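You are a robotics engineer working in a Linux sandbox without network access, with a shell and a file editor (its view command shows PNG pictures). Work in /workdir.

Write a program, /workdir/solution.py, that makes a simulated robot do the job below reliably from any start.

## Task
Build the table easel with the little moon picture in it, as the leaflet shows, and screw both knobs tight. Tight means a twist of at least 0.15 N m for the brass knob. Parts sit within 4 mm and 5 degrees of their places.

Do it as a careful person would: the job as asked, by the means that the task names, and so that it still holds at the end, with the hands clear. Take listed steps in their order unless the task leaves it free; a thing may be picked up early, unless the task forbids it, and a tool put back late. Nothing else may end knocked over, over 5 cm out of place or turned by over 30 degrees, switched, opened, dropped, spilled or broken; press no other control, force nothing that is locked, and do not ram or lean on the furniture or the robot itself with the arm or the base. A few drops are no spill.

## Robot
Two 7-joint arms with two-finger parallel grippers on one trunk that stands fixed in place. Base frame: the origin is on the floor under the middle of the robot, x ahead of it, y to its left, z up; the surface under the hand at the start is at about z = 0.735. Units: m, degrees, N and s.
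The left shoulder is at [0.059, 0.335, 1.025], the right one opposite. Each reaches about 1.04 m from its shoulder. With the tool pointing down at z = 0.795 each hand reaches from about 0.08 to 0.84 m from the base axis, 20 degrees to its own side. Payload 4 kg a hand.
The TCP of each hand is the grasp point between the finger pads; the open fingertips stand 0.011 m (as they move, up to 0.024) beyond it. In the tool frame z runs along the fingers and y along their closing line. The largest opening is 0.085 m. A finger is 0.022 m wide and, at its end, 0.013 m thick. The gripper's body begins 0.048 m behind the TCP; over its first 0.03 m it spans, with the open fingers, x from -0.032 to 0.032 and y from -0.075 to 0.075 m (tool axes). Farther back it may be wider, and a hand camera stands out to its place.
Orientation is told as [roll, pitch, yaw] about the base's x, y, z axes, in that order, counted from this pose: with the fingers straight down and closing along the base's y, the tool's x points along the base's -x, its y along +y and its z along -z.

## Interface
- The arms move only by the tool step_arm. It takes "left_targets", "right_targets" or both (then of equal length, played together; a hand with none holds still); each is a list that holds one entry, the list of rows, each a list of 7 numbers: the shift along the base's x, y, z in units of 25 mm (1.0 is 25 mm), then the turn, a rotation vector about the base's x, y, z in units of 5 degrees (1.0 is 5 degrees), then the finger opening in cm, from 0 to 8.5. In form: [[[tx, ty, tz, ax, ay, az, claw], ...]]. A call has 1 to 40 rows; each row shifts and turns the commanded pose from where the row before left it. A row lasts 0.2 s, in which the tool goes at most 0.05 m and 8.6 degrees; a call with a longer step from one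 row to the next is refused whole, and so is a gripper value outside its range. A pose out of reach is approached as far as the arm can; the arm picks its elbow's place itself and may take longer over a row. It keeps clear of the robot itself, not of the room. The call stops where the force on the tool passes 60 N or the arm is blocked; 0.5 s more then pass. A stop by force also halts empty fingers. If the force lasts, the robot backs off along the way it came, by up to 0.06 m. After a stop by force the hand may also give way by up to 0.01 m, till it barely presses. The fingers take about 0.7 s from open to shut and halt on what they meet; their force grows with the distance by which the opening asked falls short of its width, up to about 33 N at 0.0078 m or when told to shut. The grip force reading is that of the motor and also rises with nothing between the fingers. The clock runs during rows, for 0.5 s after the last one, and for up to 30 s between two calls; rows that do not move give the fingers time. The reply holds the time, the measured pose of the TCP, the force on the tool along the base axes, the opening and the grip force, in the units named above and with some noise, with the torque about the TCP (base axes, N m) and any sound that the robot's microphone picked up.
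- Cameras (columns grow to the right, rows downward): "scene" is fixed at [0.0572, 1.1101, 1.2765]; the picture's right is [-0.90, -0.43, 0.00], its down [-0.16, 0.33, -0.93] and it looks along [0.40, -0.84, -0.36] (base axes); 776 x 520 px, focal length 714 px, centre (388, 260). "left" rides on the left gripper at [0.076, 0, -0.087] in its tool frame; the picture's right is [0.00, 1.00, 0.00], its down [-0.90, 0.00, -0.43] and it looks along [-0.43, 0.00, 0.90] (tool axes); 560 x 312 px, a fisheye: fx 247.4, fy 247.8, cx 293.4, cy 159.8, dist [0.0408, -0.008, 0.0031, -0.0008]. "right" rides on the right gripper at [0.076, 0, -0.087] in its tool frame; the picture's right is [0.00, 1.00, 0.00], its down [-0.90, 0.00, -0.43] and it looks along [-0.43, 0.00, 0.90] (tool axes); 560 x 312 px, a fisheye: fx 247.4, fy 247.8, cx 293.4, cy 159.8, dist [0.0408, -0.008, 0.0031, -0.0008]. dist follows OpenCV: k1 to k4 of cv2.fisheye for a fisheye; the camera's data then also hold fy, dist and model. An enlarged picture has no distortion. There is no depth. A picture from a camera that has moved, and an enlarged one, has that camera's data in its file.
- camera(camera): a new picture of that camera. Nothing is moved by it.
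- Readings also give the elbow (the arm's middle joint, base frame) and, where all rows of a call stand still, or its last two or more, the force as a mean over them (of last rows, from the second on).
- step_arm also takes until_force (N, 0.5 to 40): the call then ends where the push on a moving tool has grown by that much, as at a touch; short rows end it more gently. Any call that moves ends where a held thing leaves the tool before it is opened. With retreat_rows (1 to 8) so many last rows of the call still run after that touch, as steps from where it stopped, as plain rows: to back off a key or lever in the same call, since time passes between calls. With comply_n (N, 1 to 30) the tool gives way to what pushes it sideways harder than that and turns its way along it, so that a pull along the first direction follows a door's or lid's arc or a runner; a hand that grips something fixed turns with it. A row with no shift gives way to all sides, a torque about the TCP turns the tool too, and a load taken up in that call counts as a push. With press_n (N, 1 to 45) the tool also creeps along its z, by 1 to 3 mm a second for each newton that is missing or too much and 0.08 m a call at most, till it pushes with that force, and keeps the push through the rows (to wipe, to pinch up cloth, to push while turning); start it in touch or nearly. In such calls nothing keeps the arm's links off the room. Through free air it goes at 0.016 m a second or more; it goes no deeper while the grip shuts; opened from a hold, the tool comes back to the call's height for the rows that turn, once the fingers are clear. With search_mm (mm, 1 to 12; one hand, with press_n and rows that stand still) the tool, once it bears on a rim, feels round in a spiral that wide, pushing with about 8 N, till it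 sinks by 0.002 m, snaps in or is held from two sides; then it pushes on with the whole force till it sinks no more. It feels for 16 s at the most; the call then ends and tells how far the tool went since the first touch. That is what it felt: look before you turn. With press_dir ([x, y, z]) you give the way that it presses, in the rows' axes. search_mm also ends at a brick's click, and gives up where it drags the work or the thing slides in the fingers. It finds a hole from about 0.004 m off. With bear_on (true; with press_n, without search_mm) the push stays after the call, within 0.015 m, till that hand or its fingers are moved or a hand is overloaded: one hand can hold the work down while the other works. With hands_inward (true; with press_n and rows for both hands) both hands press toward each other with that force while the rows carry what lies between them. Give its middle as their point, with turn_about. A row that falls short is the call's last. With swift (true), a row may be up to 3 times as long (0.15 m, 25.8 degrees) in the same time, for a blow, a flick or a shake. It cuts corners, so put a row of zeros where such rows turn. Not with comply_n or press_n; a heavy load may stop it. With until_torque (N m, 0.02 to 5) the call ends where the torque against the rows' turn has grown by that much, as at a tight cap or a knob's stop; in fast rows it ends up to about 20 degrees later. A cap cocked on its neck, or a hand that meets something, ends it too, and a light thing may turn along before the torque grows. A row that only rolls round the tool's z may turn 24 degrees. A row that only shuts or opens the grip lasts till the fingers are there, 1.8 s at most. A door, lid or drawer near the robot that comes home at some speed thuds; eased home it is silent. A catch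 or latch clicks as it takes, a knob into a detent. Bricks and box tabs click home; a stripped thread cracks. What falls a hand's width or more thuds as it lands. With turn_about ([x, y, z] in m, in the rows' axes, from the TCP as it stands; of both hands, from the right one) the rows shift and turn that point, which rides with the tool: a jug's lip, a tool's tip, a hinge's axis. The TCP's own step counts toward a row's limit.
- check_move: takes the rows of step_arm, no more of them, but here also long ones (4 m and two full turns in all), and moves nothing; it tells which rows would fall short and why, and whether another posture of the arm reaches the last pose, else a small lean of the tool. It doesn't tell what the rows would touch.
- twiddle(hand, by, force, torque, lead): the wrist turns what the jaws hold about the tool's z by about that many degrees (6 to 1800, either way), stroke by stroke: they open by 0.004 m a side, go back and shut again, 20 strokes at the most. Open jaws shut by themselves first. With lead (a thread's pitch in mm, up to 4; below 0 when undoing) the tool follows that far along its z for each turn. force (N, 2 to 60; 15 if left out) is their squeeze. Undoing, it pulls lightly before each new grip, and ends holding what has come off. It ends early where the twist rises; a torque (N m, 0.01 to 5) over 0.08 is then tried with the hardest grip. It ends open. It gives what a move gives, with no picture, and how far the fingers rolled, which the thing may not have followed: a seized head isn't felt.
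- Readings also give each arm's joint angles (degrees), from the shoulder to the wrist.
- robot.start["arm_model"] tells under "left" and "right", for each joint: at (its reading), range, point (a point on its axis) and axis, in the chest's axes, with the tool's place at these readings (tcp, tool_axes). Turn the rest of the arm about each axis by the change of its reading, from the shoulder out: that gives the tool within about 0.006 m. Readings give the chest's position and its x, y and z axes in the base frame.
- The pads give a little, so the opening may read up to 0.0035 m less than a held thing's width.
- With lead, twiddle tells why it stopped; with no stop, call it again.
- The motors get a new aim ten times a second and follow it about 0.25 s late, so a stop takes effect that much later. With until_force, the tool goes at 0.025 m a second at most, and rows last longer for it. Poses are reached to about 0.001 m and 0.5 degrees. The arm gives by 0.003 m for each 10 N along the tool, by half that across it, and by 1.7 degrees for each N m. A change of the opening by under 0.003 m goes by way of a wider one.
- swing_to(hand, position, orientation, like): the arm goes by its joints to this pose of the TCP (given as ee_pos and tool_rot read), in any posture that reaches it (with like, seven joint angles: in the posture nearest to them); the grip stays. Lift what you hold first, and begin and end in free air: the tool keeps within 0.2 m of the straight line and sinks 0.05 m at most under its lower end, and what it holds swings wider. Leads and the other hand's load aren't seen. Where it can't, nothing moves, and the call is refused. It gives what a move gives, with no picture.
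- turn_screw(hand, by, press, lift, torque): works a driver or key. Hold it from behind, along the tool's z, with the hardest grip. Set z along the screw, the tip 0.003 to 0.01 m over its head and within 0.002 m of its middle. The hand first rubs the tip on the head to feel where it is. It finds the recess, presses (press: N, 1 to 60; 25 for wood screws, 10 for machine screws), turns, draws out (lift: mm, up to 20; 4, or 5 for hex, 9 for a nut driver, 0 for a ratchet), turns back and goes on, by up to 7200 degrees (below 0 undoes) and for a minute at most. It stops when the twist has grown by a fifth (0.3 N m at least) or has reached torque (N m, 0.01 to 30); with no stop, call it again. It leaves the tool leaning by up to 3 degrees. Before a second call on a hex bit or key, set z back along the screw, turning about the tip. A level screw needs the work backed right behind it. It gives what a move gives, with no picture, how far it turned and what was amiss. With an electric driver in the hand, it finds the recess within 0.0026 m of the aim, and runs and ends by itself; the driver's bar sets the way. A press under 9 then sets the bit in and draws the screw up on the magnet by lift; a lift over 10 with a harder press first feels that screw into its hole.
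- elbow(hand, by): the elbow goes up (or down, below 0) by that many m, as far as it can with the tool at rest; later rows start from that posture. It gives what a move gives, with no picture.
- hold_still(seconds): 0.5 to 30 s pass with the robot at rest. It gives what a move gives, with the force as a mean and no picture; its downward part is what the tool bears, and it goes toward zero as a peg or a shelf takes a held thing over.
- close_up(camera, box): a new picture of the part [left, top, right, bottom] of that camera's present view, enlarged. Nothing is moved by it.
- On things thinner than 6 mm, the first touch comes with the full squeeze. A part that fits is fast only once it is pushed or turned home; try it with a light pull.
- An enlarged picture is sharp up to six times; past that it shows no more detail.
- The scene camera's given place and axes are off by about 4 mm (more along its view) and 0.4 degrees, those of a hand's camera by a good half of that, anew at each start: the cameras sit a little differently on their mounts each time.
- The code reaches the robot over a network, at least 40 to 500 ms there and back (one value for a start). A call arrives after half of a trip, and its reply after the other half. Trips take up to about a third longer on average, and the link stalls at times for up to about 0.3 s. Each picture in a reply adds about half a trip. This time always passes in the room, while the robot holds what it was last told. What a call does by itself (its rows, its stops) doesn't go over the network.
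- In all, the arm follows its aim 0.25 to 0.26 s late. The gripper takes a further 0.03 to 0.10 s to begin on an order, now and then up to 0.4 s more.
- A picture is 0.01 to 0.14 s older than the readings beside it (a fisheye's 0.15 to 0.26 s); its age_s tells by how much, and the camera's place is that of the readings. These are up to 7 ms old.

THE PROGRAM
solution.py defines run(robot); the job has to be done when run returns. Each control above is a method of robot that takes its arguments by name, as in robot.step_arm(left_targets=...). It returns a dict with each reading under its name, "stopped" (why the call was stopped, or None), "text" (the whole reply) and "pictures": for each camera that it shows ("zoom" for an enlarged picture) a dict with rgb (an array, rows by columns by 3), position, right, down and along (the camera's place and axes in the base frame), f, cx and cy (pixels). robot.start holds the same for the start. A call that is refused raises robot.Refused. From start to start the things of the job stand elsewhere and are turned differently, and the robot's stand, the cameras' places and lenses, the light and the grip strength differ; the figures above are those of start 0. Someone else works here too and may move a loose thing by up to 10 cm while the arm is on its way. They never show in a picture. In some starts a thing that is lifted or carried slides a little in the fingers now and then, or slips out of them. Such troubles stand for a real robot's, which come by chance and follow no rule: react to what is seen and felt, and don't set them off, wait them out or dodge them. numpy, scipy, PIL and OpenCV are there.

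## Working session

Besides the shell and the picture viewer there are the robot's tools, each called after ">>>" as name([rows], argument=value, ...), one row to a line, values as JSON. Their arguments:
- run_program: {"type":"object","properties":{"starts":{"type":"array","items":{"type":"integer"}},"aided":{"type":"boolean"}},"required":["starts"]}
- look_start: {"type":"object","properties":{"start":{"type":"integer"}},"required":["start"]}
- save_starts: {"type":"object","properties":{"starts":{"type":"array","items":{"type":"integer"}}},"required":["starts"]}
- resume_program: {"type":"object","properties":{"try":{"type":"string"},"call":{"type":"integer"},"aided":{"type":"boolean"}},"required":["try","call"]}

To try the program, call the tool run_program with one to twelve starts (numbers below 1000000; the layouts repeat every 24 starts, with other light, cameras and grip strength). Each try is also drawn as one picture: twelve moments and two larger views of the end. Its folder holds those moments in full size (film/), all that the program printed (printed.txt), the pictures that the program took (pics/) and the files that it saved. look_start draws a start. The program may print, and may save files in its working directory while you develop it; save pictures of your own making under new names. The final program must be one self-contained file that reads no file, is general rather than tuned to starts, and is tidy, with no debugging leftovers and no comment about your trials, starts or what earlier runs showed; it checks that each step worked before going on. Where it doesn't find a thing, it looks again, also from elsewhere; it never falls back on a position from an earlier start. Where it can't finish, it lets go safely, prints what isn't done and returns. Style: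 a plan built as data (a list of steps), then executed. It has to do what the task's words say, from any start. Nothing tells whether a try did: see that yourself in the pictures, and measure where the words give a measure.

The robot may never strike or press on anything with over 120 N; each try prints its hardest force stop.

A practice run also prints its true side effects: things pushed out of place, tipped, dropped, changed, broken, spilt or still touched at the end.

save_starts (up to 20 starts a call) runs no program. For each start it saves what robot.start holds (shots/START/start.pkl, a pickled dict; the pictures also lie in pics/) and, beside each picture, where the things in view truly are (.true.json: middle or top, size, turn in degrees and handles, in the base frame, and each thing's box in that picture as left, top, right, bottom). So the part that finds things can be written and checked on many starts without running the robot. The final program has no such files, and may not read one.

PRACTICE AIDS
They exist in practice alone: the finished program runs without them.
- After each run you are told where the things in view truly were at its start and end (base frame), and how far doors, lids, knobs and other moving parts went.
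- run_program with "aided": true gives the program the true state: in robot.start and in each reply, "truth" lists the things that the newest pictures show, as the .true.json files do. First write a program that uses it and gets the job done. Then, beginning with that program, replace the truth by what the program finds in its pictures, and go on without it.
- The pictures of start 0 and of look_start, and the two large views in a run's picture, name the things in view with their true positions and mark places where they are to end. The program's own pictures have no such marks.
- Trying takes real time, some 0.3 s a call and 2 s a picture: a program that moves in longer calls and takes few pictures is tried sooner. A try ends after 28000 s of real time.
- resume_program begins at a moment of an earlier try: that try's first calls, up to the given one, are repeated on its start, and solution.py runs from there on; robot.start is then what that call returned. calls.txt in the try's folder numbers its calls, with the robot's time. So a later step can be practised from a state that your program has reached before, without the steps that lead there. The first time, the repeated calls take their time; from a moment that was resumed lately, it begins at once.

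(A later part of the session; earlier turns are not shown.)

>>> run_program(starts=[24,25,26,29,30,32,36,37,39,41,43,51], aided=true)

```text
start 24: the program ran to its end; ended at 626 s after 293 calls; force stops 0; side effects: none; picture: runs/026_start24/film.png
truly, at the start (base frame, m): easel base middle [0.554, 0.065, 0.761], turned -17.0 degrees; easel mast middle [0.609, 0.2, 0.742], turned -87.0 degrees; easel mast middle [0.676, 0.264, 0.742], turned -100.0 degrees; easel ledge middle [0.561, -0.076, 0.744], turned -7.0 degrees; easel top bar middle [0.532, -0.215, 0.744], turned -92.0 degrees; little moon picture middle [0.824, 0.212, 0.798], turned -93.0 degrees; brass knob middle [0.505, 0.297, 0.744], turned -135.0 degrees; brass knob middle [0.568, 0.418, 0.744], turned 105.0 degrees; sealed gold glitter bottle middle [0.53, 0.51, 0.793], turned -90.0 degrees; sealed silver metallic bottle middle [0.62, 0.52, 0.786], turned -90.0 degrees; leaflet middle [0.777, -0.1, 0.868], turned -90.0 degrees; sealed base coat jar middle [0.54, 0.59, 0.772], turned -90.0 degrees; caddy handle middle [0.62, 0.59, 0.791], turned 90.0 degrees; picture holder middle [0.824, 0.212, 0.75], turned -93.0 degrees; wide chip brush middle [0.697, 0.551, 0.751], turned 0.0 degrees
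truly, at the end (base frame, m): easel base middle [0.555, 0.061, 0.761], turned -17.0 degrees; easel mast middle [0.601, 0.041, 0.839], turned 163.0 degrees; easel mast middle [0.506, 0.071, 0.839], turned 163.0 degrees; easel ledge middle [0.549, 0.041, 0.794], turned -17.0 degrees; easel top bar middle [0.532, -0.215, 0.744], turned -92.0 degrees; little moon picture middle [0.824, 0.212, 0.798], turned -93.0 degrees; brass knob middle [0.505, 0.297, 0.744], turned -135.0 degrees; brass knob middle [0.568, 0.418, 0.744], turned 105.0 degrees; sealed gold glitter bottle middle [0.53, 0.51, 0.793], turned -90.0 degrees; sealed silver metallic bottle middle [0.62, 0.52, 0.786], turned -90.0 degrees; caddy handle middle [0.62, 0.59, 0.791], turned 90.0 degrees; sealed base coat jar middle [0.54, 0.59, 0.772], turned -90.0 degrees; round mirror bezel middle [0.37, -0.535, 0.742], turned 90.0 degrees; wide chip brush middle [0.697, 0.551, 0.751], turned 0.0 degrees; leaflet middle [0.777, -0.1, 0.868], turned -90.0 degrees; long gold ray middle [0.455, -0.629, 0.742], turned 3.0 degrees
find the table
find the parts
put in the first mast
put in the second mast
slide the ledge down the masts
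stand the picture on the ledge
  the picture holder is no longer where it was
stand the picture on the ledge
  the picture holder is not in sight
stand the picture on the ledge
  the picture holder is not in sight
stand the picture on the ledge
  the picture holder is not in sight
stand the picture on the ledge
  the picture holder is not in sight
not done: stand the picture on the ledge; put the top bar on the studs; put the first knob on its stud; screw the first knob tight; put the second knob on its stud; screw the second knob tight

start 25: the program ran to its end; ended at 1052 s after 523 calls; force stops 0; side effects: none; picture: runs/026_start25/film.png
truly, at the start (base frame, m): easel base middle [0.403, -0.025, 0.761], turned 71.0 degrees; easel mast middle [0.443, 0.101, 0.742], turned -92.0 degrees; easel mast middle [0.471, 0.151, 0.742], turned -92.0 degrees; easel ledge middle [0.424, -0.192, 0.744], turned -19.0 degrees; easel top bar middle [0.409, -0.34, 0.744], turned -32.0 degrees; little moon picture middle [0.657, 0.184, 0.798], turned -102.0 degrees; brass knob middle [0.511, 0.314, 0.744], turned 115.0 degrees; brass knob middle [0.37, 0.206, 0.744], turned 175.0 degrees; leaflet middle [0.627, -0.2, 0.868], turned -90.0 degrees; picture holder middle [0.657, 0.184, 0.75], turned -102.0 degrees; sealed silver metallic bottle middle [0.47, 0.42, 0.786], turned -90.0 degrees; sealed gold glitter bottle middle [0.38, 0.41, 0.793], turned -90.0 degrees; wide chip brush middle [0.547, 0.451, 0.751], turned 0.0 degrees; caddy handle middle [0.47, 0.49, 0.791], turned 90.0 degrees; narrow chip brush middle [0.615, 0.451, 0.751], turned 0.0 degrees; brush rest middle [0.595, 0.461, 0.743], turned -90.0 degrees
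truly, at the end (base frame, m): easel base middle [0.433, -0.043, 0.761], turned 37.0 degrees; easel mast middle [0.396, -0.078, 0.839], turned 126.0 degrees; easel mast middle [0.476, -0.017, 0.839], turned 37.0 degrees; easel ledge middle [0.446, -0.061, 0.795], turned 37.0 degrees; easel top bar middle [0.432, -0.042, 0.909], turned 37.0 degrees; little moon picture middle [0.445, -0.057, 0.853], turned 37.0 degrees; brass knob middle [0.386, -0.065, 0.926], turned 137.0 degrees; brass knob middle [0.37, 0.206, 0.744], turned 175.0 degrees; sealed gold glitter bottle middle [0.38, 0.41, 0.793], turned -90.0 degrees; sealed silver metallic bottle middle [0.47, 0.42, 0.786], turned -90.0 degrees; caddy handle middle [0.47, 0.49, 0.791], turned 90.0 degrees; sealed base coat jar middle [0.39, 0.49, 0.772], turned -90.0 degrees; wide chip brush middle [0.547, 0.451, 0.751], turned 0.0 degrees; leaflet middle [0.63, -0.201, 0.868], turned -91.0 degrees; narrow chip brush middle [0.615, 0.451, 0.751], turned 0.0 degrees; brush rest middle [0.595, 0.461, 0.743], turned -90.0 degrees
truly, parts that move: right window handle turns from 0 (shut) to 90 (open) degrees: 0 at the start, 0 to 0 on the way, 0 at the end
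find the table
find the parts
put in the first mast
put in the second mast
  the mast slipped out of the fingers
put in the second mast
slide the ledge down the masts
stand the picture on the ledge
stand the picture on the ledge
put the top bar on the studs
put the first knob on its stud
screw the first knob tight
  the knob does not sit in its place
screw the first knob tight
  the knob is not in sight
screw the first knob tight
  the knob is not in sight
screw the first knob tight
  the knob is not in sight
screw the first knob tight
  the knob is not in sight
not done: screw the first knob tight; put the second knob on its stud; screw the second knob tight; put the picture holder back

start 26: the program ran to its end; ended at 628 s after 328 calls; force stops 0; side effects: none; picture: runs/026_start26/film.png
truly, at the start (base frame, m): easel base middle [0.658, 0.024, 0.761], turned 150.0 degrees; easel mast middle [0.756, 0.15, 0.742], turned -87.0 degrees; easel mast middle [0.746, 0.195, 0.742], turned -84.0 degrees; easel ledge middle [0.661, -0.121, 0.744], turned -3.0 degrees; easel top bar middle [0.68, -0.27, 0.744], turned 157.0 degrees; little moon picture middle [0.913, 0.173, 0.798], turned -96.0 degrees; brass knob middle [0.645, 0.35, 0.744], turned -135.0 degrees; brass knob middle [0.616, 0.276, 0.744], turned -123.0 degrees; sealed gold glitter bottle middle [0.63, 0.46, 0.793], turned -90.0 degrees; leaflet middle [0.877, -0.15, 0.868], turned -90.0 degrees; sealed silver metallic bottle middle [0.72, 0.47, 0.786], turned -90.0 degrees; sealed base coat jar middle [0.64, 0.54, 0.772], turned -90.0 degrees
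truly, at the end (base frame, m): easel base middle [0.647, 0.033, 0.761], turned 89.0 degrees; easel mast middle [0.653, 0.083, 0.839], turned -91.0 degrees; easel mast middle [0.651, -0.017, 0.839], turned 179.0 degrees; easel ledge middle [0.669, 0.033, 0.795], turned 89.0 degrees; easel top bar middle [0.68, -0.27, 0.744], turned 157.0 degrees; little moon picture middle [0.666, 0.029, 0.853], turned 89.0 degrees; brass knob middle [0.645, 0.35, 0.744], turned -135.0 degrees; brass knob middle [0.616, 0.276, 0.744], turned -123.0 degrees; sealed gold glitter bottle middle [0.63, 0.46, 0.793], turned -90.0 degrees; sealed silver metallic bottle middle [0.72, 0.47, 0.786], turned -90.0 degrees; caddy handle middle [0.72, 0.54, 0.791], turned 90.0 degrees; picture holder middle [0.723, 0.219, 0.75], turned -96.0 degrees; sealed base coat jar middle [0.64, 0.54, 0.772], turned -90.0 degrees; wide chip brush middle [0.797, 0.501, 0.751], turned 0.0 degrees; leaflet middle [0.877, -0.15, 0.868], turned -90.0 degrees; round mirror bezel middle [0.47, -0.585, 0.742], turned 90.0 degrees
truly, parts that move: left window handle turns from 0 (shut) to 90 (open) degrees: 0 at the start, 0 to 0 on the way, 0 at the end
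find the table
find the parts
set the base within reach
put in the first mast
solution.py:1794: UserWarning: Gimbal lock detected. Setting third angle to zero since it is not possible to uniquely determine all angles.
  pick_up(work, move)
put in the second mast
solution.py:1374: UserWarning: Gimbal lock detected. Setting third angle to zero since it is not possible to uniquely determine all angles.
  pick_up(work, move)
put in the second mast
slide the ledge down the masts
stand the picture on the ledge
stand the picture on the ledge
  the picture does not sit in its place
stand the picture on the ledge
  the picture is not in sight
stand the picture on the ledge
  the picture is not in sight
stand the picture on the ledge
  the picture is not in sight
not done: stand the picture on the ledge; put the top bar on the studs; put the first knob on its stud; screw the first knob tight; put the second knob on its stud; screw the second knob tight; put the picture holder back

start 29: the program ran to its end; ended at 315 s after 160 calls; force stops 0; side effects: none; picture: runs/026_start29/film.png
truly, at the start (base frame, m): easel base middle [0.625, 0.119, 0.761], turned -94.0 degrees; easel mast middle [0.662, 0.245, 0.742], turned -85.0 degrees; easel mast middle [0.641, 0.301, 0.742], turned -96.0 degrees; easel ledge middle [0.582, -0.067, 0.744], turned -90.0 degrees; easel top bar middle [0.654, -0.141, 0.744], turned -99.0 degrees; little moon picture middle [0.828, 0.333, 0.798], turned -65.0 degrees; brass knob middle [0.514, 0.167, 0.744], turned 64.0 degrees; brass knob middle [0.568, 0.358, 0.744], turned 80.0 degrees; sealed gold glitter bottle middle [0.58, 0.56, 0.793], turned -90.0 degrees; sealed silver metallic bottle middle [0.67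, 0.57, 0.786], turned -90.0 degrees; sealed base coat jar middle [0.59, 0.64, 0.772], turned -90.0 degrees; caddy handle middle [0.67, 0.64, 0.791], turned 90.0 degrees; wide chip brush middle [0.747, 0.601, 0.751], turned 0.0 degrees; picture holder middle [0.828, 0.333, 0.75], turned -65.0 degrees; leaflet middle [0.812, -0.007, 0.868], turned -91.0 degrees; narrow chip brush middle [0.815, 0.601, 0.751], turned 0.0 degrees
truly, at the end (base frame, m): easel base middle [0.617, 0.12, 0.761], turned 90.0 degrees; easel mast middle [0.674, 0.297, 0.742], turned -118.0 degrees; easel mast middle [0.64, 0.298, 0.754], turned -96.0 degrees; easel ledge middle [0.582, -0.067, 0.744], turned -90.0 degrees; easel top bar middle [0.654, -0.141, 0.744], turned -99.0 degrees; little moon picture middle [0.828, 0.333, 0.798], turned -65.0 degrees; brass knob middle [0.514, 0.167, 0.744], turned 64.0 degrees; brass knob middle [0.568, 0.358, 0.744], turned 80.0 degrees; sealed gold glitter bottle middle [0.58, 0.56, 0.793], turned -90.0 degrees; round mirror bezel middle [0.42, -0.485, 0.742], turned 90.0 degrees; sealed silver metallic bottle middle [0.67, 0.57, 0.786], turned -90.0 degrees; long gold ray middle [0.505, -0.579, 0.742], turned 3.0 degrees; caddy handle middle [0.67, 0.64, 0.791], turned 90.0 degrees; picture holder middle [0.828, 0.333, 0.75], turned -65.0 degrees; sealed base coat jar middle [0.59, 0.64, 0.772], turned -90.0 degrees; long gold ray middle [0.505, -0.632, 0.742], turned -2.0 degrees
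truly, parts that move: left window handle turns from 0 (shut) to 90 (open) degrees: 0 at the start, 0 to 0 on the way, 0 at the end
find the table
find the parts
set the base within reach
put in the first mast
  the mast is not plain to see
put in the first mast
  the mast is no longer where it was
put in the first mast
  the mast is not in sight
put in the first mast
  the mast is not in sight
put in the first mast
  the mast is not in sight
not done: put in the first mast; put in the second mast; slide the ledge down the masts; stand the picture on the ledge; put the top bar on the studs; put the first knob on its stud; screw the first knob tight; put the second knob on its stud; screw the second knob tight

start 30: the program ran to its end; ended at 1272 s after 711 calls; force stops 0; side effects: none; picture: runs/026_start30/film.png
truly, at the start (base frame, m): easel base middle [0.667, 0.03, 0.761], turned -91.0 degrees; easel mast middle [0.666, 0.168, 0.742], turned -78.0 degrees; easel mast middle [0.694, 0.252, 0.742], turned -72.0 degrees; easel ledge middle [0.668, -0.107, 0.744], turned -179.0 degrees; easel top bar middle [0.648, -0.216, 0.744], turned 131.0 degrees; little moon picture middle [0.869, 0.268, 0.798], turned -64.0 degrees; brass knob middle [0.727, 0.384, 0.744], turned -94.0 degrees; brass knob middle [0.815, 0.156, 0.744], turned 129.0 degrees; sealed gold glitter bottle middle [0.63, 0.51, 0.793], turned -90.0 degrees; leaflet middle [0.877, -0.1, 0.868], turned -90.0 degrees; sealed silver metallic bottle middle [0.72, 0.52, 0.786], turned -90.0 degrees; sealed base coat jar middle [0.64, 0.59, 0.772], turned -90.0 degrees
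truly, at the end (base frame, m): easel base middle [0.693, 0.063, 0.761], turned 54.0 degrees; easel mast middle [0.668, 0.02, 0.839], turned 142.0 degrees; easel mast middle [0.727, 0.101, 0.839], turned 144.0 degrees; easel ledge middle [0.711, 0.05, 0.795], turned 54.0 degrees; easel top bar middle [0.693, 0.063, 0.909], turned 54.0 degrees; little moon picture middle [0.706, 0.05, 0.853], turned 53.0 degrees; brass knob middle [0.655, 0.029, 0.926], turned -37.0 degrees; brass knob middle [0.815, 0.156, 0.744], turned 129.0 degrees; sealed gold glitter bottle middle [0.63, 0.51, 0.793], turned -90.0 degrees; picture holder middle [0.724, 0.258, 0.75], turned -64.0 degrees; sealed silver metallic bottle middle [0.72, 0.52, 0.786], turned -90.0 degrees; caddy handle middle [0.72, 0.59, 0.791], turned 90.0 degrees; sealed base coat jar middle [0.64, 0.59, 0.772], turned -90.0 degrees; round mirror bezel middle [0.47, -0.535, 0.742], turned 90.0 degrees; wide chip brush middle [0.797, 0.551, 0.751], turned 0.0 degrees; leaflet middle [0.883, -0.102, 0.868], turned -92.0 degrees
find the table
find the parts
set the base within reach
put in the first mast
solution.py:1794: UserWarning: Gimbal lock detected. Setting third angle to zero since it is not possible to uniquely determine all angles.
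  pick_up(work, move)
  the base is not plain to see
put in the first mast
put in the second mast
slide the ledge down the masts
slide the ledge down the masts
stand the picture on the ledge
stand the picture on the ledge
put the top bar on the studs
put the first knob on its stud
screw the first knob tight
  the knob is not between the fingers
screw the first knob tight
  the easel is no longer where it was
screw the first knob tight
  the knob does not sit in its place
screw the first knob tight
  the knob is not in sight
screw the first knob tight
  the knob is not in sight
not done: screw the first knob tight; put the second knob on its stud; screw the second knob tight; put the picture holder back

start 32: the program ran to its end; ended at 545 s after 303 calls; force stops 0; side effects: none; picture: runs/026_start32/film.png
truly, at the start (base frame, m): easel base middle [0.513, -0.047, 0.761], turned -108.0 degrees; easel mast middle [0.544, 0.106, 0.742], turned -91.0 degrees; easel mast middle [0.565, 0.184, 0.742], turned -103.0 degrees; easel ledge middle [0.499, -0.354, 0.744], turned -14.0 degrees; easel top bar middle [0.516, -0.249, 0.744], turned -171.0 degrees; little moon picture middle [0.727, 0.222, 0.798], turned -118.0 degrees; brass knob middle [0.463, 0.31, 0.744], turned 77.0 degrees; brass knob middle [0.672, 0.106, 0.744], turned -19.0 degrees; sealed gold glitter bottle middle [0.48, 0.41, 0.793], turned -90.0 degrees; sealed silver metallic bottle middle [0.57, 0.42, 0.786], turned -90.0 degrees; caddy handle middle [0.57, 0.49, 0.791], turned 90.0 degrees; sealed base coat jar middle [0.49, 0.49, 0.772], turned -90.0 degrees; wide chip brush middle [0.647, 0.451, 0.751], turned 0.0 degrees; picture holder middle [0.727, 0.222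, 0.75], turned -118.0 degrees; narrow chip brush middle [0.715, 0.451, 0.751], turned 0.0 degrees; leaflet middle [0.729, -0.179, 0.868], turned -89.0 degrees
truly, at the end (base frame, m): easel base middle [0.501, -0.04, 0.761], turned 92.0 degrees; easel mast middle [0.508, -0.09, 0.839], turned -88.0 degrees; easel mast middle [0.504, 0.01, 0.839], turned -88.0 degrees; easel ledge middle [0.522, -0.04, 0.794], turned 92.0 degrees; easel top bar middle [0.5, -0.04, 0.909], turned 92.0 degrees; little moon picture middle [0.519, -0.037, 0.853], turned 92.0 degrees; brass knob middle [0.517, 0.245, 0.748], turned 117.0 degrees; brass knob middle [0.672, 0.106, 0.744], turned -19.0 degrees; sealed gold glitter bottle middle [0.48, 0.41, 0.793], turned -90.0 degrees; sealed silver metallic bottle middle [0.57, 0.42, 0.786], turned -90.0 degrees; caddy handle middle [0.57, 0.49, 0.791], turned 90.0 degrees; sealed base coat jar middle [0.49, 0.49, 0.772], turned -90.0 degrees; wide chip brush middle [0.647, 0.451, 0.751], turned 0.0 degrees; leaflet middle [0.729, -0.179, 0.868], turned -89.0 degrees; narrow chip brush middle [0.715, 0.451, 0.751], turned 0.0 degrees; brush rest middle [0.695, 0.461, 0.743], turned -90.0 degrees
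find the table
find the parts
set the base within reach
put in the first mast
put in the second mast
solution.py:1374: UserWarning: Gimbal lock detected. Setting third angle to zero since it is not possible to uniquely determine all angles.
  pick_up(work, move)
put in the second mast
slide the ledge down the masts
stand the picture on the ledge
put the top bar on the studs
put the first knob on its stud
  the knob slipped out of the fingers
put the first knob on its stud
  the knob is no longer where it was
put the first knob on its stud
  the knob is no longer where it was
put the first knob on its stud
  the knob is no longer where it was
put the first knob on its stud
  the knob is no longer where it was
not done: put the first knob on its stud; screw the first knob tight; put the second knob on its stud; screw the second knob tight

start 36: the program ran to its end; ended at 1022 s after 581 calls; force stops 0; side effects: none; picture: runs/026_start36/film.png
truly, at the start (base frame, m): easel base middle [0.582, 0.013, 0.761], turned -87.0 degrees; easel mast middle [0.567, 0.131, 0.742], turned -83.0 degrees; easel mast middle [0.624, 0.177, 0.742], turned -91.0 degrees; easel ledge middle [0.569, -0.151, 0.744], turned 0.0 degrees; easel top bar middle [0.576, -0.263, 0.744], turned -172.0 degrees; little moon picture middle [0.726, 0.301, 0.798], turned -72.0 degrees; brass knob middle [0.474, -0.009, 0.744], turned -117.0 degrees; brass knob middle [0.736, 0.101, 0.744], turned -21.0 degrees; sealed gold glitter bottle middle [0.53, 0.46, 0.793], turned -90.0 degrees; leaflet middle [0.777, -0.15, 0.868], turned -90.0 degrees
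truly, at the end (base frame, m): easel base middle [0.511, 0.012, 0.761], turned 48.0 degrees; easel mast middle [0.482, -0.029, 0.839], turned -132.0 degrees; easel mast middle [0.549, 0.046, 0.839], turned -134.0 degrees; easel ledge middle [0.527, -0.002, 0.795], turned 48.0 degrees; easel top bar middle [0.511, 0.013, 0.909], turned 47.0 degrees; little moon picture middle [0.526, 0.002, 0.853], turned 47.0 degrees; brass knob middle [0.537, 0.056, 0.926], turned 14.0 degrees; brass knob middle [0.736, 0.101, 0.744], turned -21.0 degrees; sealed gold glitter bottle middle [0.53, 0.46, 0.793], turned -90.0 degrees; sealed silver metallic bottle middle [0.62, 0.47, 0.786], turned -90.0 degrees; caddy handle middle [0.62, 0.54, 0.791], turned 90.0 degrees; sealed base coat jar middle [0.54, 0.54, 0.772], turned -90.0 degrees; picture holder middle [0.726, 0.301, 0.75], turned -72.0 degrees; wide chip brush middle [0.697, 0.501, 0.751], turned 0.0 degrees; leaflet middle [0.777, -0.15, 0.868], turned -90.0 degrees; round mirror bezel middle [0.37, -0.585, 0.742], turned 90.0 degrees
find the table
find the parts
set the base within reach
put in the first mast
put in the second mast
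solution.py:1374: UserWarning: Gimbal lock detected. Setting third angle to zero since it is not possible to uniquely determine all angles.
  pick_up(work, move)
put in the second mast
solution.py:1794: UserWarning: Gimbal lock detected. Setting third angle to zero since it is not possible to uniquely determine all angles.
  pick_up(work, move)
slide the ledge down the masts
stand the picture on the ledge
put the top bar on the studs
put the first knob on its stud
put the first knob on its stud
  the left arm has no clear way
put the first knob on its stud
  the fingers did not close on the knob
put the first knob on its stud
screw the first knob tight
  the knob does not sit in its place
screw the first knob tight
  the knob is not in sight
screw the first knob tight
  the knob is not in sight
screw the first knob tight
  the knob is not in sight
screw the first knob tight
  the knob is not in sight
not done: screw the first knob tight; put the second knob on its stud; screw the second knob tight

start 37: the program ran to its end; ended at 851 s after 417 calls; force stops 0; side effects: none; picture: runs/026_start37/film.png
truly, at the start (base frame, m): easel base middle [0.565, -0.099, 0.761], turned -93.0 degrees; easel mast middle [0.58, 0.056, 0.742], turned -91.0 degrees; easel mast middle [0.59, 0.095, 0.742], turned -90.0 degrees; easel ledge middle [0.508, -0.295, 0.744], turned -98.0 degrees; easel top bar middle [0.609, -0.374, 0.744], turned -79.0 degrees; little moon picture middle [0.758, 0.172, 0.798], turned -101.0 degrees; brass knob middle [0.611, 0.134, 0.744], turned -8.0 degrees; brass knob middle [0.642, 0.188, 0.744], turned 150.0 degrees; sealed gold glitter bottle middle [0.53, 0.36, 0.793], turned -90.0 degrees; sealed silver metallic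 bottle middle [0.62, 0.37, 0.786], turned -90.0 degrees; leaflet middle [0.769, -0.193, 0.868], turned -90.0 degrees; sealed base coat jar middle [0.54, 0.44, 0.772], turned -90.0 degrees; caddy handle middle [0.62, 0.44, 0.791], turned 90.0 degrees
truly, at the end (base frame, m): easel base middle [0.574, -0.094, 0.761], turned 66.0 degrees; easel mast middle [0.558, -0.142, 0.839], turned -115.0 degrees; easel mast middle [0.599, -0.051, 0.839], turned -114.0 degrees; easel ledge middle [0.594, -0.103, 0.795], turned 66.0 degrees; easel top bar middle [0.573, -0.094, 0.909], turned 66.0 degrees; little moon picture middle [0.591, -0.102, 0.853], turned 66.0 degrees; brass knob middle [0.543, -0.135, 0.926], turned 49.0 degrees; brass knob middle [0.642, 0.188, 0.744], turned 150.0 degrees; sealed gold glitter bottle middle [0.53, 0.36, 0.793], turned -90.0 degrees; caddy handle middle [0.62, 0.44, 0.791], turned 90.0 degrees; sealed silver metallic bottle middle [0.62, 0.37, 0.786], turned -90.0 degrees; sealed base coat jar middle [0.54, 0.44, 0.772], turned -90.0 degrees; wide chip brush middle [0.697, 0.401, 0.751], turned 0.0 degrees; leaflet middle [0.769, -0.193, 0.868], turned -90.0 degrees; brush rest middle [0.745, 0.412, 0.743], turned -90.0 degrees; narrow chip brush middle [0.765, 0.401, 0.751], turned 0.0 degrees
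find the table
find the parts
set the base within reach
put in the first mast
put in the second mast
slide the ledge down the masts
  the ledge is not plain to see
slide the ledge down the masts
  the ledge is no longer where it was
slide the ledge down the masts
stand the picture on the ledge
stand the picture on the ledge
put the top bar on the studs
put the first knob on its stud
screw the first knob tight
  the knob does not sit in its place
screw the first knob tight
  the knob is out of reach
screw the first knob tight
  the knob is out of reach
screw the first knob tight
  the knob is out of reach
screw the first knob tight
  the knob is out of reach
not done: screw the first knob tight; put the second knob on its stud; screw the second knob tight

start 39: the program ran to its end; ended at 998 s after 501 calls; force stops 0; side effects: none; picture: runs/026_start39/film.png
truly, at the start (base frame, m): easel base middle [0.579, 0.029, 0.761], turned -90.0 degrees; easel mast middle [0.59, 0.147, 0.742], turned -92.0 degrees; easel mast middle [0.561, 0.193, 0.742], turned -92.0 degrees; easel ledge middle [0.558, -0.132, 0.744], turned 173.0 degrees; easel top bar middle [0.571, -0.327, 0.744], turned -110.0 degrees; little moon picture middle [0.739, 0.196, 0.798], turned -89.0 degrees; brass knob middle [0.81, 0.146, 0.744], turned 154.0 degrees; brass knob middle [0.576, 0.241, 0.744], turned 104.0 degrees; sealed gold glitter bottle middle [0.53, 0.46, 0.793], turned -90.0 degrees; sealed silver metallic bottle middle [0.62, 0.47, 0.786], turned -90.0 degrees; picture holder middle [0.739, 0.196, 0.75], turned -89.0 degrees; leaflet middle [0.772, -0.163, 0.868], turned -88.0 degrees; caddy handle middle [0.62, 0.54, 0.791], turned 90.0 degrees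; sealed base coat jar middle [0.54, 0.54, 0.772], turned -90.0 degrees; wide chip brush middle [0.697, 0.501, 0.751], turned 0.0 degrees
truly, at the end (base frame, m): easel base middle [0.55, 0.023, 0.761], turned 81.0 degrees; easel mast middle [0.564, 0.071, 0.839], turned -101.0 degrees; easel mast middle [0.548, -0.027, 0.839], turned 169.0 degrees; easel ledge middle [0.571, 0.02, 0.795], turned 80.0 degrees; easel top bar middle [0.55, 0.023, 0.909], turned 81.0 degrees; little moon picture middle [0.568, 0.02, 0.853], turned 80.0 degrees; brass knob middle [0.549, 0.074, 0.926], turned -105.0 degrees; brass knob middle [0.533, -0.024, 0.926], turned 168.0 degrees; sealed gold glitter bottle middle [0.53, 0.46, 0.793], turned -90.0 degrees; sealed silver metallic bottle middle [0.62, 0.47, 0.786], turned -90.0 degrees; caddy handle middle [0.62, 0.54, 0.791], turned 90.0 degrees; sealed base coat jar middle [0.54, 0.54, 0.772], turned -90.0 degrees; wide chip brush middle [0.697, 0.501, 0.751], turned 0.0 degrees; leaflet middle [0.772, -0.163, 0.868], turned -88.0 degrees; picture holder middle [0.739, 0.196, 0.75], turned -89.0 degrees; round mirror bezel middle [0.37, -0.585, 0.742], turned 90.0 degrees
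find the table
find the parts
set the base within reach
put in the first mast
put in the second mast
slide the ledge down the masts
slide the ledge down the masts
stand the picture on the ledge
put the top bar on the studs
  the top bar is no longer where it was
put the top bar on the studs
put the first knob on its stud
screw the first knob tight
put the second knob on its stud
put the second knob on its stud
screw the second knob tight

start 41: the program ran to its end; ended at 542 s after 235 calls; force stops 0; side effects: none; picture: runs/026_start41/film.png
truly, at the start (base frame, m): easel base middle [0.458, -0.047, 0.761], turned -166.0 degrees; easel mast middle [0.489, 0.071, 0.742], turned -86.0 degrees; easel mast middle [0.538, 0.143, 0.742], turned -92.0 degrees; easel ledge middle [0.465, -0.188, 0.744], turned -3.0 degrees; easel top bar middle [0.457, -0.348, 0.744], turned 0.0 degrees; little moon picture middle [0.705, 0.119, 0.798], turned -100.0 degrees; brass knob middle [0.457, 0.217, 0.744], turned 110.0 degrees; brass knob middle [0.52, 0.241, 0.744], turned 132.0 degrees; leaflet middle [0.677, -0.2, 0.868], turned -90.0 degrees; sealed gold glitter bottle middle [0.43, 0.41, 0.793], turned -90.0 degrees; sealed silver metallic bottle middle [0.52, 0.42, 0.786], turned -90.0 degrees; picture holder middle [0.705, 0.119, 0.75], turned -100.0 degrees; caddy handle middle [0.52, 0.49, 0.791], turned 90.0 degrees
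truly, at the end (base frame, m): easel base middle [0.458, -0.047, 0.761], turned -164.0 degrees; easel mast middle [0.505, -0.028, 0.839], turned -73.0 degrees; easel mast middle [0.409, -0.055, 0.84], turned -74.0 degrees; easel ledge middle [0.459, -0.048, 0.91], turned -161.0 degrees; easel top bar middle [0.457, -0.348, 0.744], turned 0.0 degrees; little moon picture middle [0.705, 0.119, 0.798], turned -100.0 degrees; brass knob middle [0.457, 0.217, 0.744], turned 110.0 degrees; brass knob middle [0.52, 0.241, 0.744], turned 132.0 degrees; sealed gold glitter bottle middle [0.43, 0.41, 0.793], turned -90.0 degrees; sealed silver metallic bottle middle [0.52, 0.42, 0.786], turned -90.0 degrees; caddy handle middle [0.52, 0.49, 0.791], turned 90.0 degrees; sealed base coat jar middle [0.44, 0.49, 0.772], turned -90.0 degrees; wide chip brush middle [0.597, 0.451, 0.751], turned 0.0 degrees; leaflet middle [0.677, -0.2, 0.868], turned -90.0 degrees; narrow chip brush middle [0.665, 0.451, 0.751], turned 0.0 degrees; brush rest middle [0.645, 0.462, 0.743], turned -90.0 degrees
find the table
find the parts
put in the first mast
put in the second mast
solution.py:1794: UserWarning: Gimbal lock detected. Setting third angle to zero since it is not possible to uniquely determine all angles.
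  pick_up(work, move)
slide the ledge down the masts
  the ledge slipped out of the fingers
slide the ledge down the masts
  the ledge is not in sight
slide the ledge down the masts
  the ledge is not in sight
slide the ledge down the masts
  the ledge is not in sight
slide the ledge down the masts
  the ledge is not in sight
not done: slide the ledge down the masts; stand the picture on the ledge; put the top bar on the studs; put the first knob on its stud; screw the first knob tight; put the second knob on its stud; screw the second knob tight

start 43: the program ran to its end; ended at 553 s after 285 calls; force stops 0; side effects: none; picture: runs/026_start43/film.png
truly, at the start (base frame, m): easel base middle [0.612, -0.065, 0.761], turned -79.0 degrees; easel mast middle [0.627, 0.078, 0.742], turned -71.0 degrees; easel mast middle [0.614, 0.14, 0.742], turned -91.0 degrees; easel ledge middle [0.63, -0.192, 0.744], turned 0.0 degrees; easel top bar middle [0.622, -0.318, 0.744], turned -42.0 degrees; little moon picture middle [0.734, 0.268, 0.798], turned -117.0 degrees; brass knob middle [0.631, 0.248, 0.744], turned 94.0 degrees; brass knob middle [0.633, 0.192, 0.744], turned -117.0 degrees; sealed gold glitter bottle middle [0.58, 0.41, 0.793], turned -90.0 degrees
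truly, at the end (base frame, m): easel base middle [0.6, -0.063, 0.761], turned 93.0 degrees; easel mast middle [0.603, -0.012, 0.839], turned -87.0 degrees; easel mast middle [0.609, -0.112, 0.839], turned -177.0 degrees; easel ledge middle [0.627, -0.248, 0.756], turned -2.0 degrees; easel top bar middle [0.622, -0.319, 0.744], turned -42.0 degrees; little moon picture middle [0.734, 0.268, 0.798], turned -117.0 degrees; brass knob middle [0.631, 0.248, 0.744], turned 94.0 degrees; brass knob middle [0.633, 0.192, 0.744], turned -117.0 degrees; sealed gold glitter bottle middle [0.58, 0.41, 0.793], turned -90.0 degrees; sealed silver metallic bottle middle [0.67, 0.42, 0.786], turned -90.0 degrees; caddy handle middle [0.67, 0.49, 0.791], turned 90.0 degrees; sealed base coat jar middle [0.59, 0.49, 0.772], turned -90.0 degrees; picture holder middle [0.734, 0.268, 0.75], turned -117.0 degrees; wide chip brush middle [0.747, 0.451, 0.751], turned 0.0 degrees; leaflet middle [0.827, -0.2, 0.868], turned -90.0 degrees; narrow chip brush middle [0.815, 0.451, 0.751], turned 0.0 degrees
truly, parts that move: left window handle turns from 0 (shut) to 90 (open) degrees: 0 at the start, 0 to 0 on the way, 0 at the end
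find the table
find the parts
set the base within reach
put in the first mast
  the mast slipped out of the fingers
put in the first mast
  the left arm did not get through
put in the first mast
put in the second mast
slide the ledge down the masts
  the ledge does not go in
slide the ledge down the masts
  the ledge slipped out of the fingers
slide the ledge down the masts
  the right arm did not get through
slide the ledge down the masts
  the ledge slipped out of the fingers
slide the ledge down the masts
  the ledge is not in sight
not done: slide the ledge down the masts; stand the picture on the ledge; put the top bar on the studs; put the first knob on its stud; screw the first knob tight; put the second knob on its stud; screw the second knob tight

start 51: the program ran to its end; ended at 1520 s after 644 calls; force stops 0; side effects: none; picture: runs/026_start51/film.png
truly, at the start (base frame, m): easel base middle [0.518, -0.025, 0.761], turned 90.0 degrees; easel mast middle [0.516, 0.101, 0.742], turned -96.0 degrees; easel mast middle [0.556, 0.149, 0.742], turned -85.0 degrees; easel ledge middle [0.518, -0.234, 0.744], turned -9.0 degrees; easel top bar middle [0.505, -0.319, 0.744], turned 170.0 degrees; little moon picture middle [0.733, 0.178, 0.798], turned -84.0 degrees; brass knob middle [0.487, 0.28, 0.744], turned 75.0 degrees; brass knob middle [0.577, 0.207, 0.744], turned -175.0 degrees; leaflet middle [0.727, -0.2, 0.868], turned -90.0 degrees; sealed gold glitter bottle middle [0.48, 0.41, 0.793], turned -90.0 degrees; sealed silver metallic bottle middle [0.57, 0.42, 0.786], turned -90.0 degrees; picture holder middle [0.733, 0.178, 0.75], turned -84.0 degrees; caddy handle middle [0.57, 0.49, 0.791], turned 90.0 degrees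; wide chip brush middle [0.647, 0.451, 0.751], turned 0.0 degrees; sealed base coat jar middle [0.49, 0.49, 0.772], turned -90.0 degrees; narrow chip brush middle [0.715, 0.451, 0.751], turned 0.0 degrees
truly, at the end (base frame, m): easel base middle [0.529, -0.035, 0.761], turned 96.0 degrees; easel mast middle [0.539, -0.086, 0.839], turned -174.0 degrees; easel mast middle [0.53, 0.015, 0.839], turned -84.0 degrees; easel ledge middle [0.55, -0.034, 0.794], turned 96.0 degrees; easel top bar middle [0.528, -0.037, 0.909], turned 95.0 degrees; little moon picture middle [0.547, -0.037, 0.853], turned 96.0 degrees; brass knob middle [0.522, -0.089, 0.931], turned -94.0 degrees; brass knob middle [0.574, 0.207, 0.744], turned -160.0 degrees; sealed gold glitter bottle middle [0.48, 0.41, 0.793], turned -90.0 degrees; sealed silver metallic bottle middle [0.57, 0.42, 0.786], turned -90.0 degrees; caddy handle middle [0.57, 0.49, 0.791], turned 90.0 degrees; sealed base coat jar middle [0.49, 0.49, 0.772], turned -90.0 degrees; wide chip brush middle [0.647, 0.451, 0.751], turned 0.0 degrees; leaflet middle [0.727, -0.2, 0.868], turned -90.0 degrees; narrow chip brush middle [0.715, 0.451, 0.751], turned 0.0 degrees; brush rest middle [0.695, 0.462, 0.743], turned -90.0 degrees
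truly, parts that move: left window handle turns from 0 (shut) to 90 (open) degrees: 0 at the start, 0 to 0 on the way, 0 at the end
find the table
find the parts
put in the first mast
put in the second mast
slide the ledge down the masts
stand the picture on the ledge
put the top bar on the studs
put the first knob on its stud
  the knob does not sit in its place
put the first knob on its stud
  the knob does not go in
put the first knob on its stud
  the knob does not go in
put the first knob on its stud
  the knob does not go in
put the first knob on its stud
  the knob does not go in
not done: put the first knob on its stud; screw the first knob tight; put the second knob on its stud; screw the second knob tight
```

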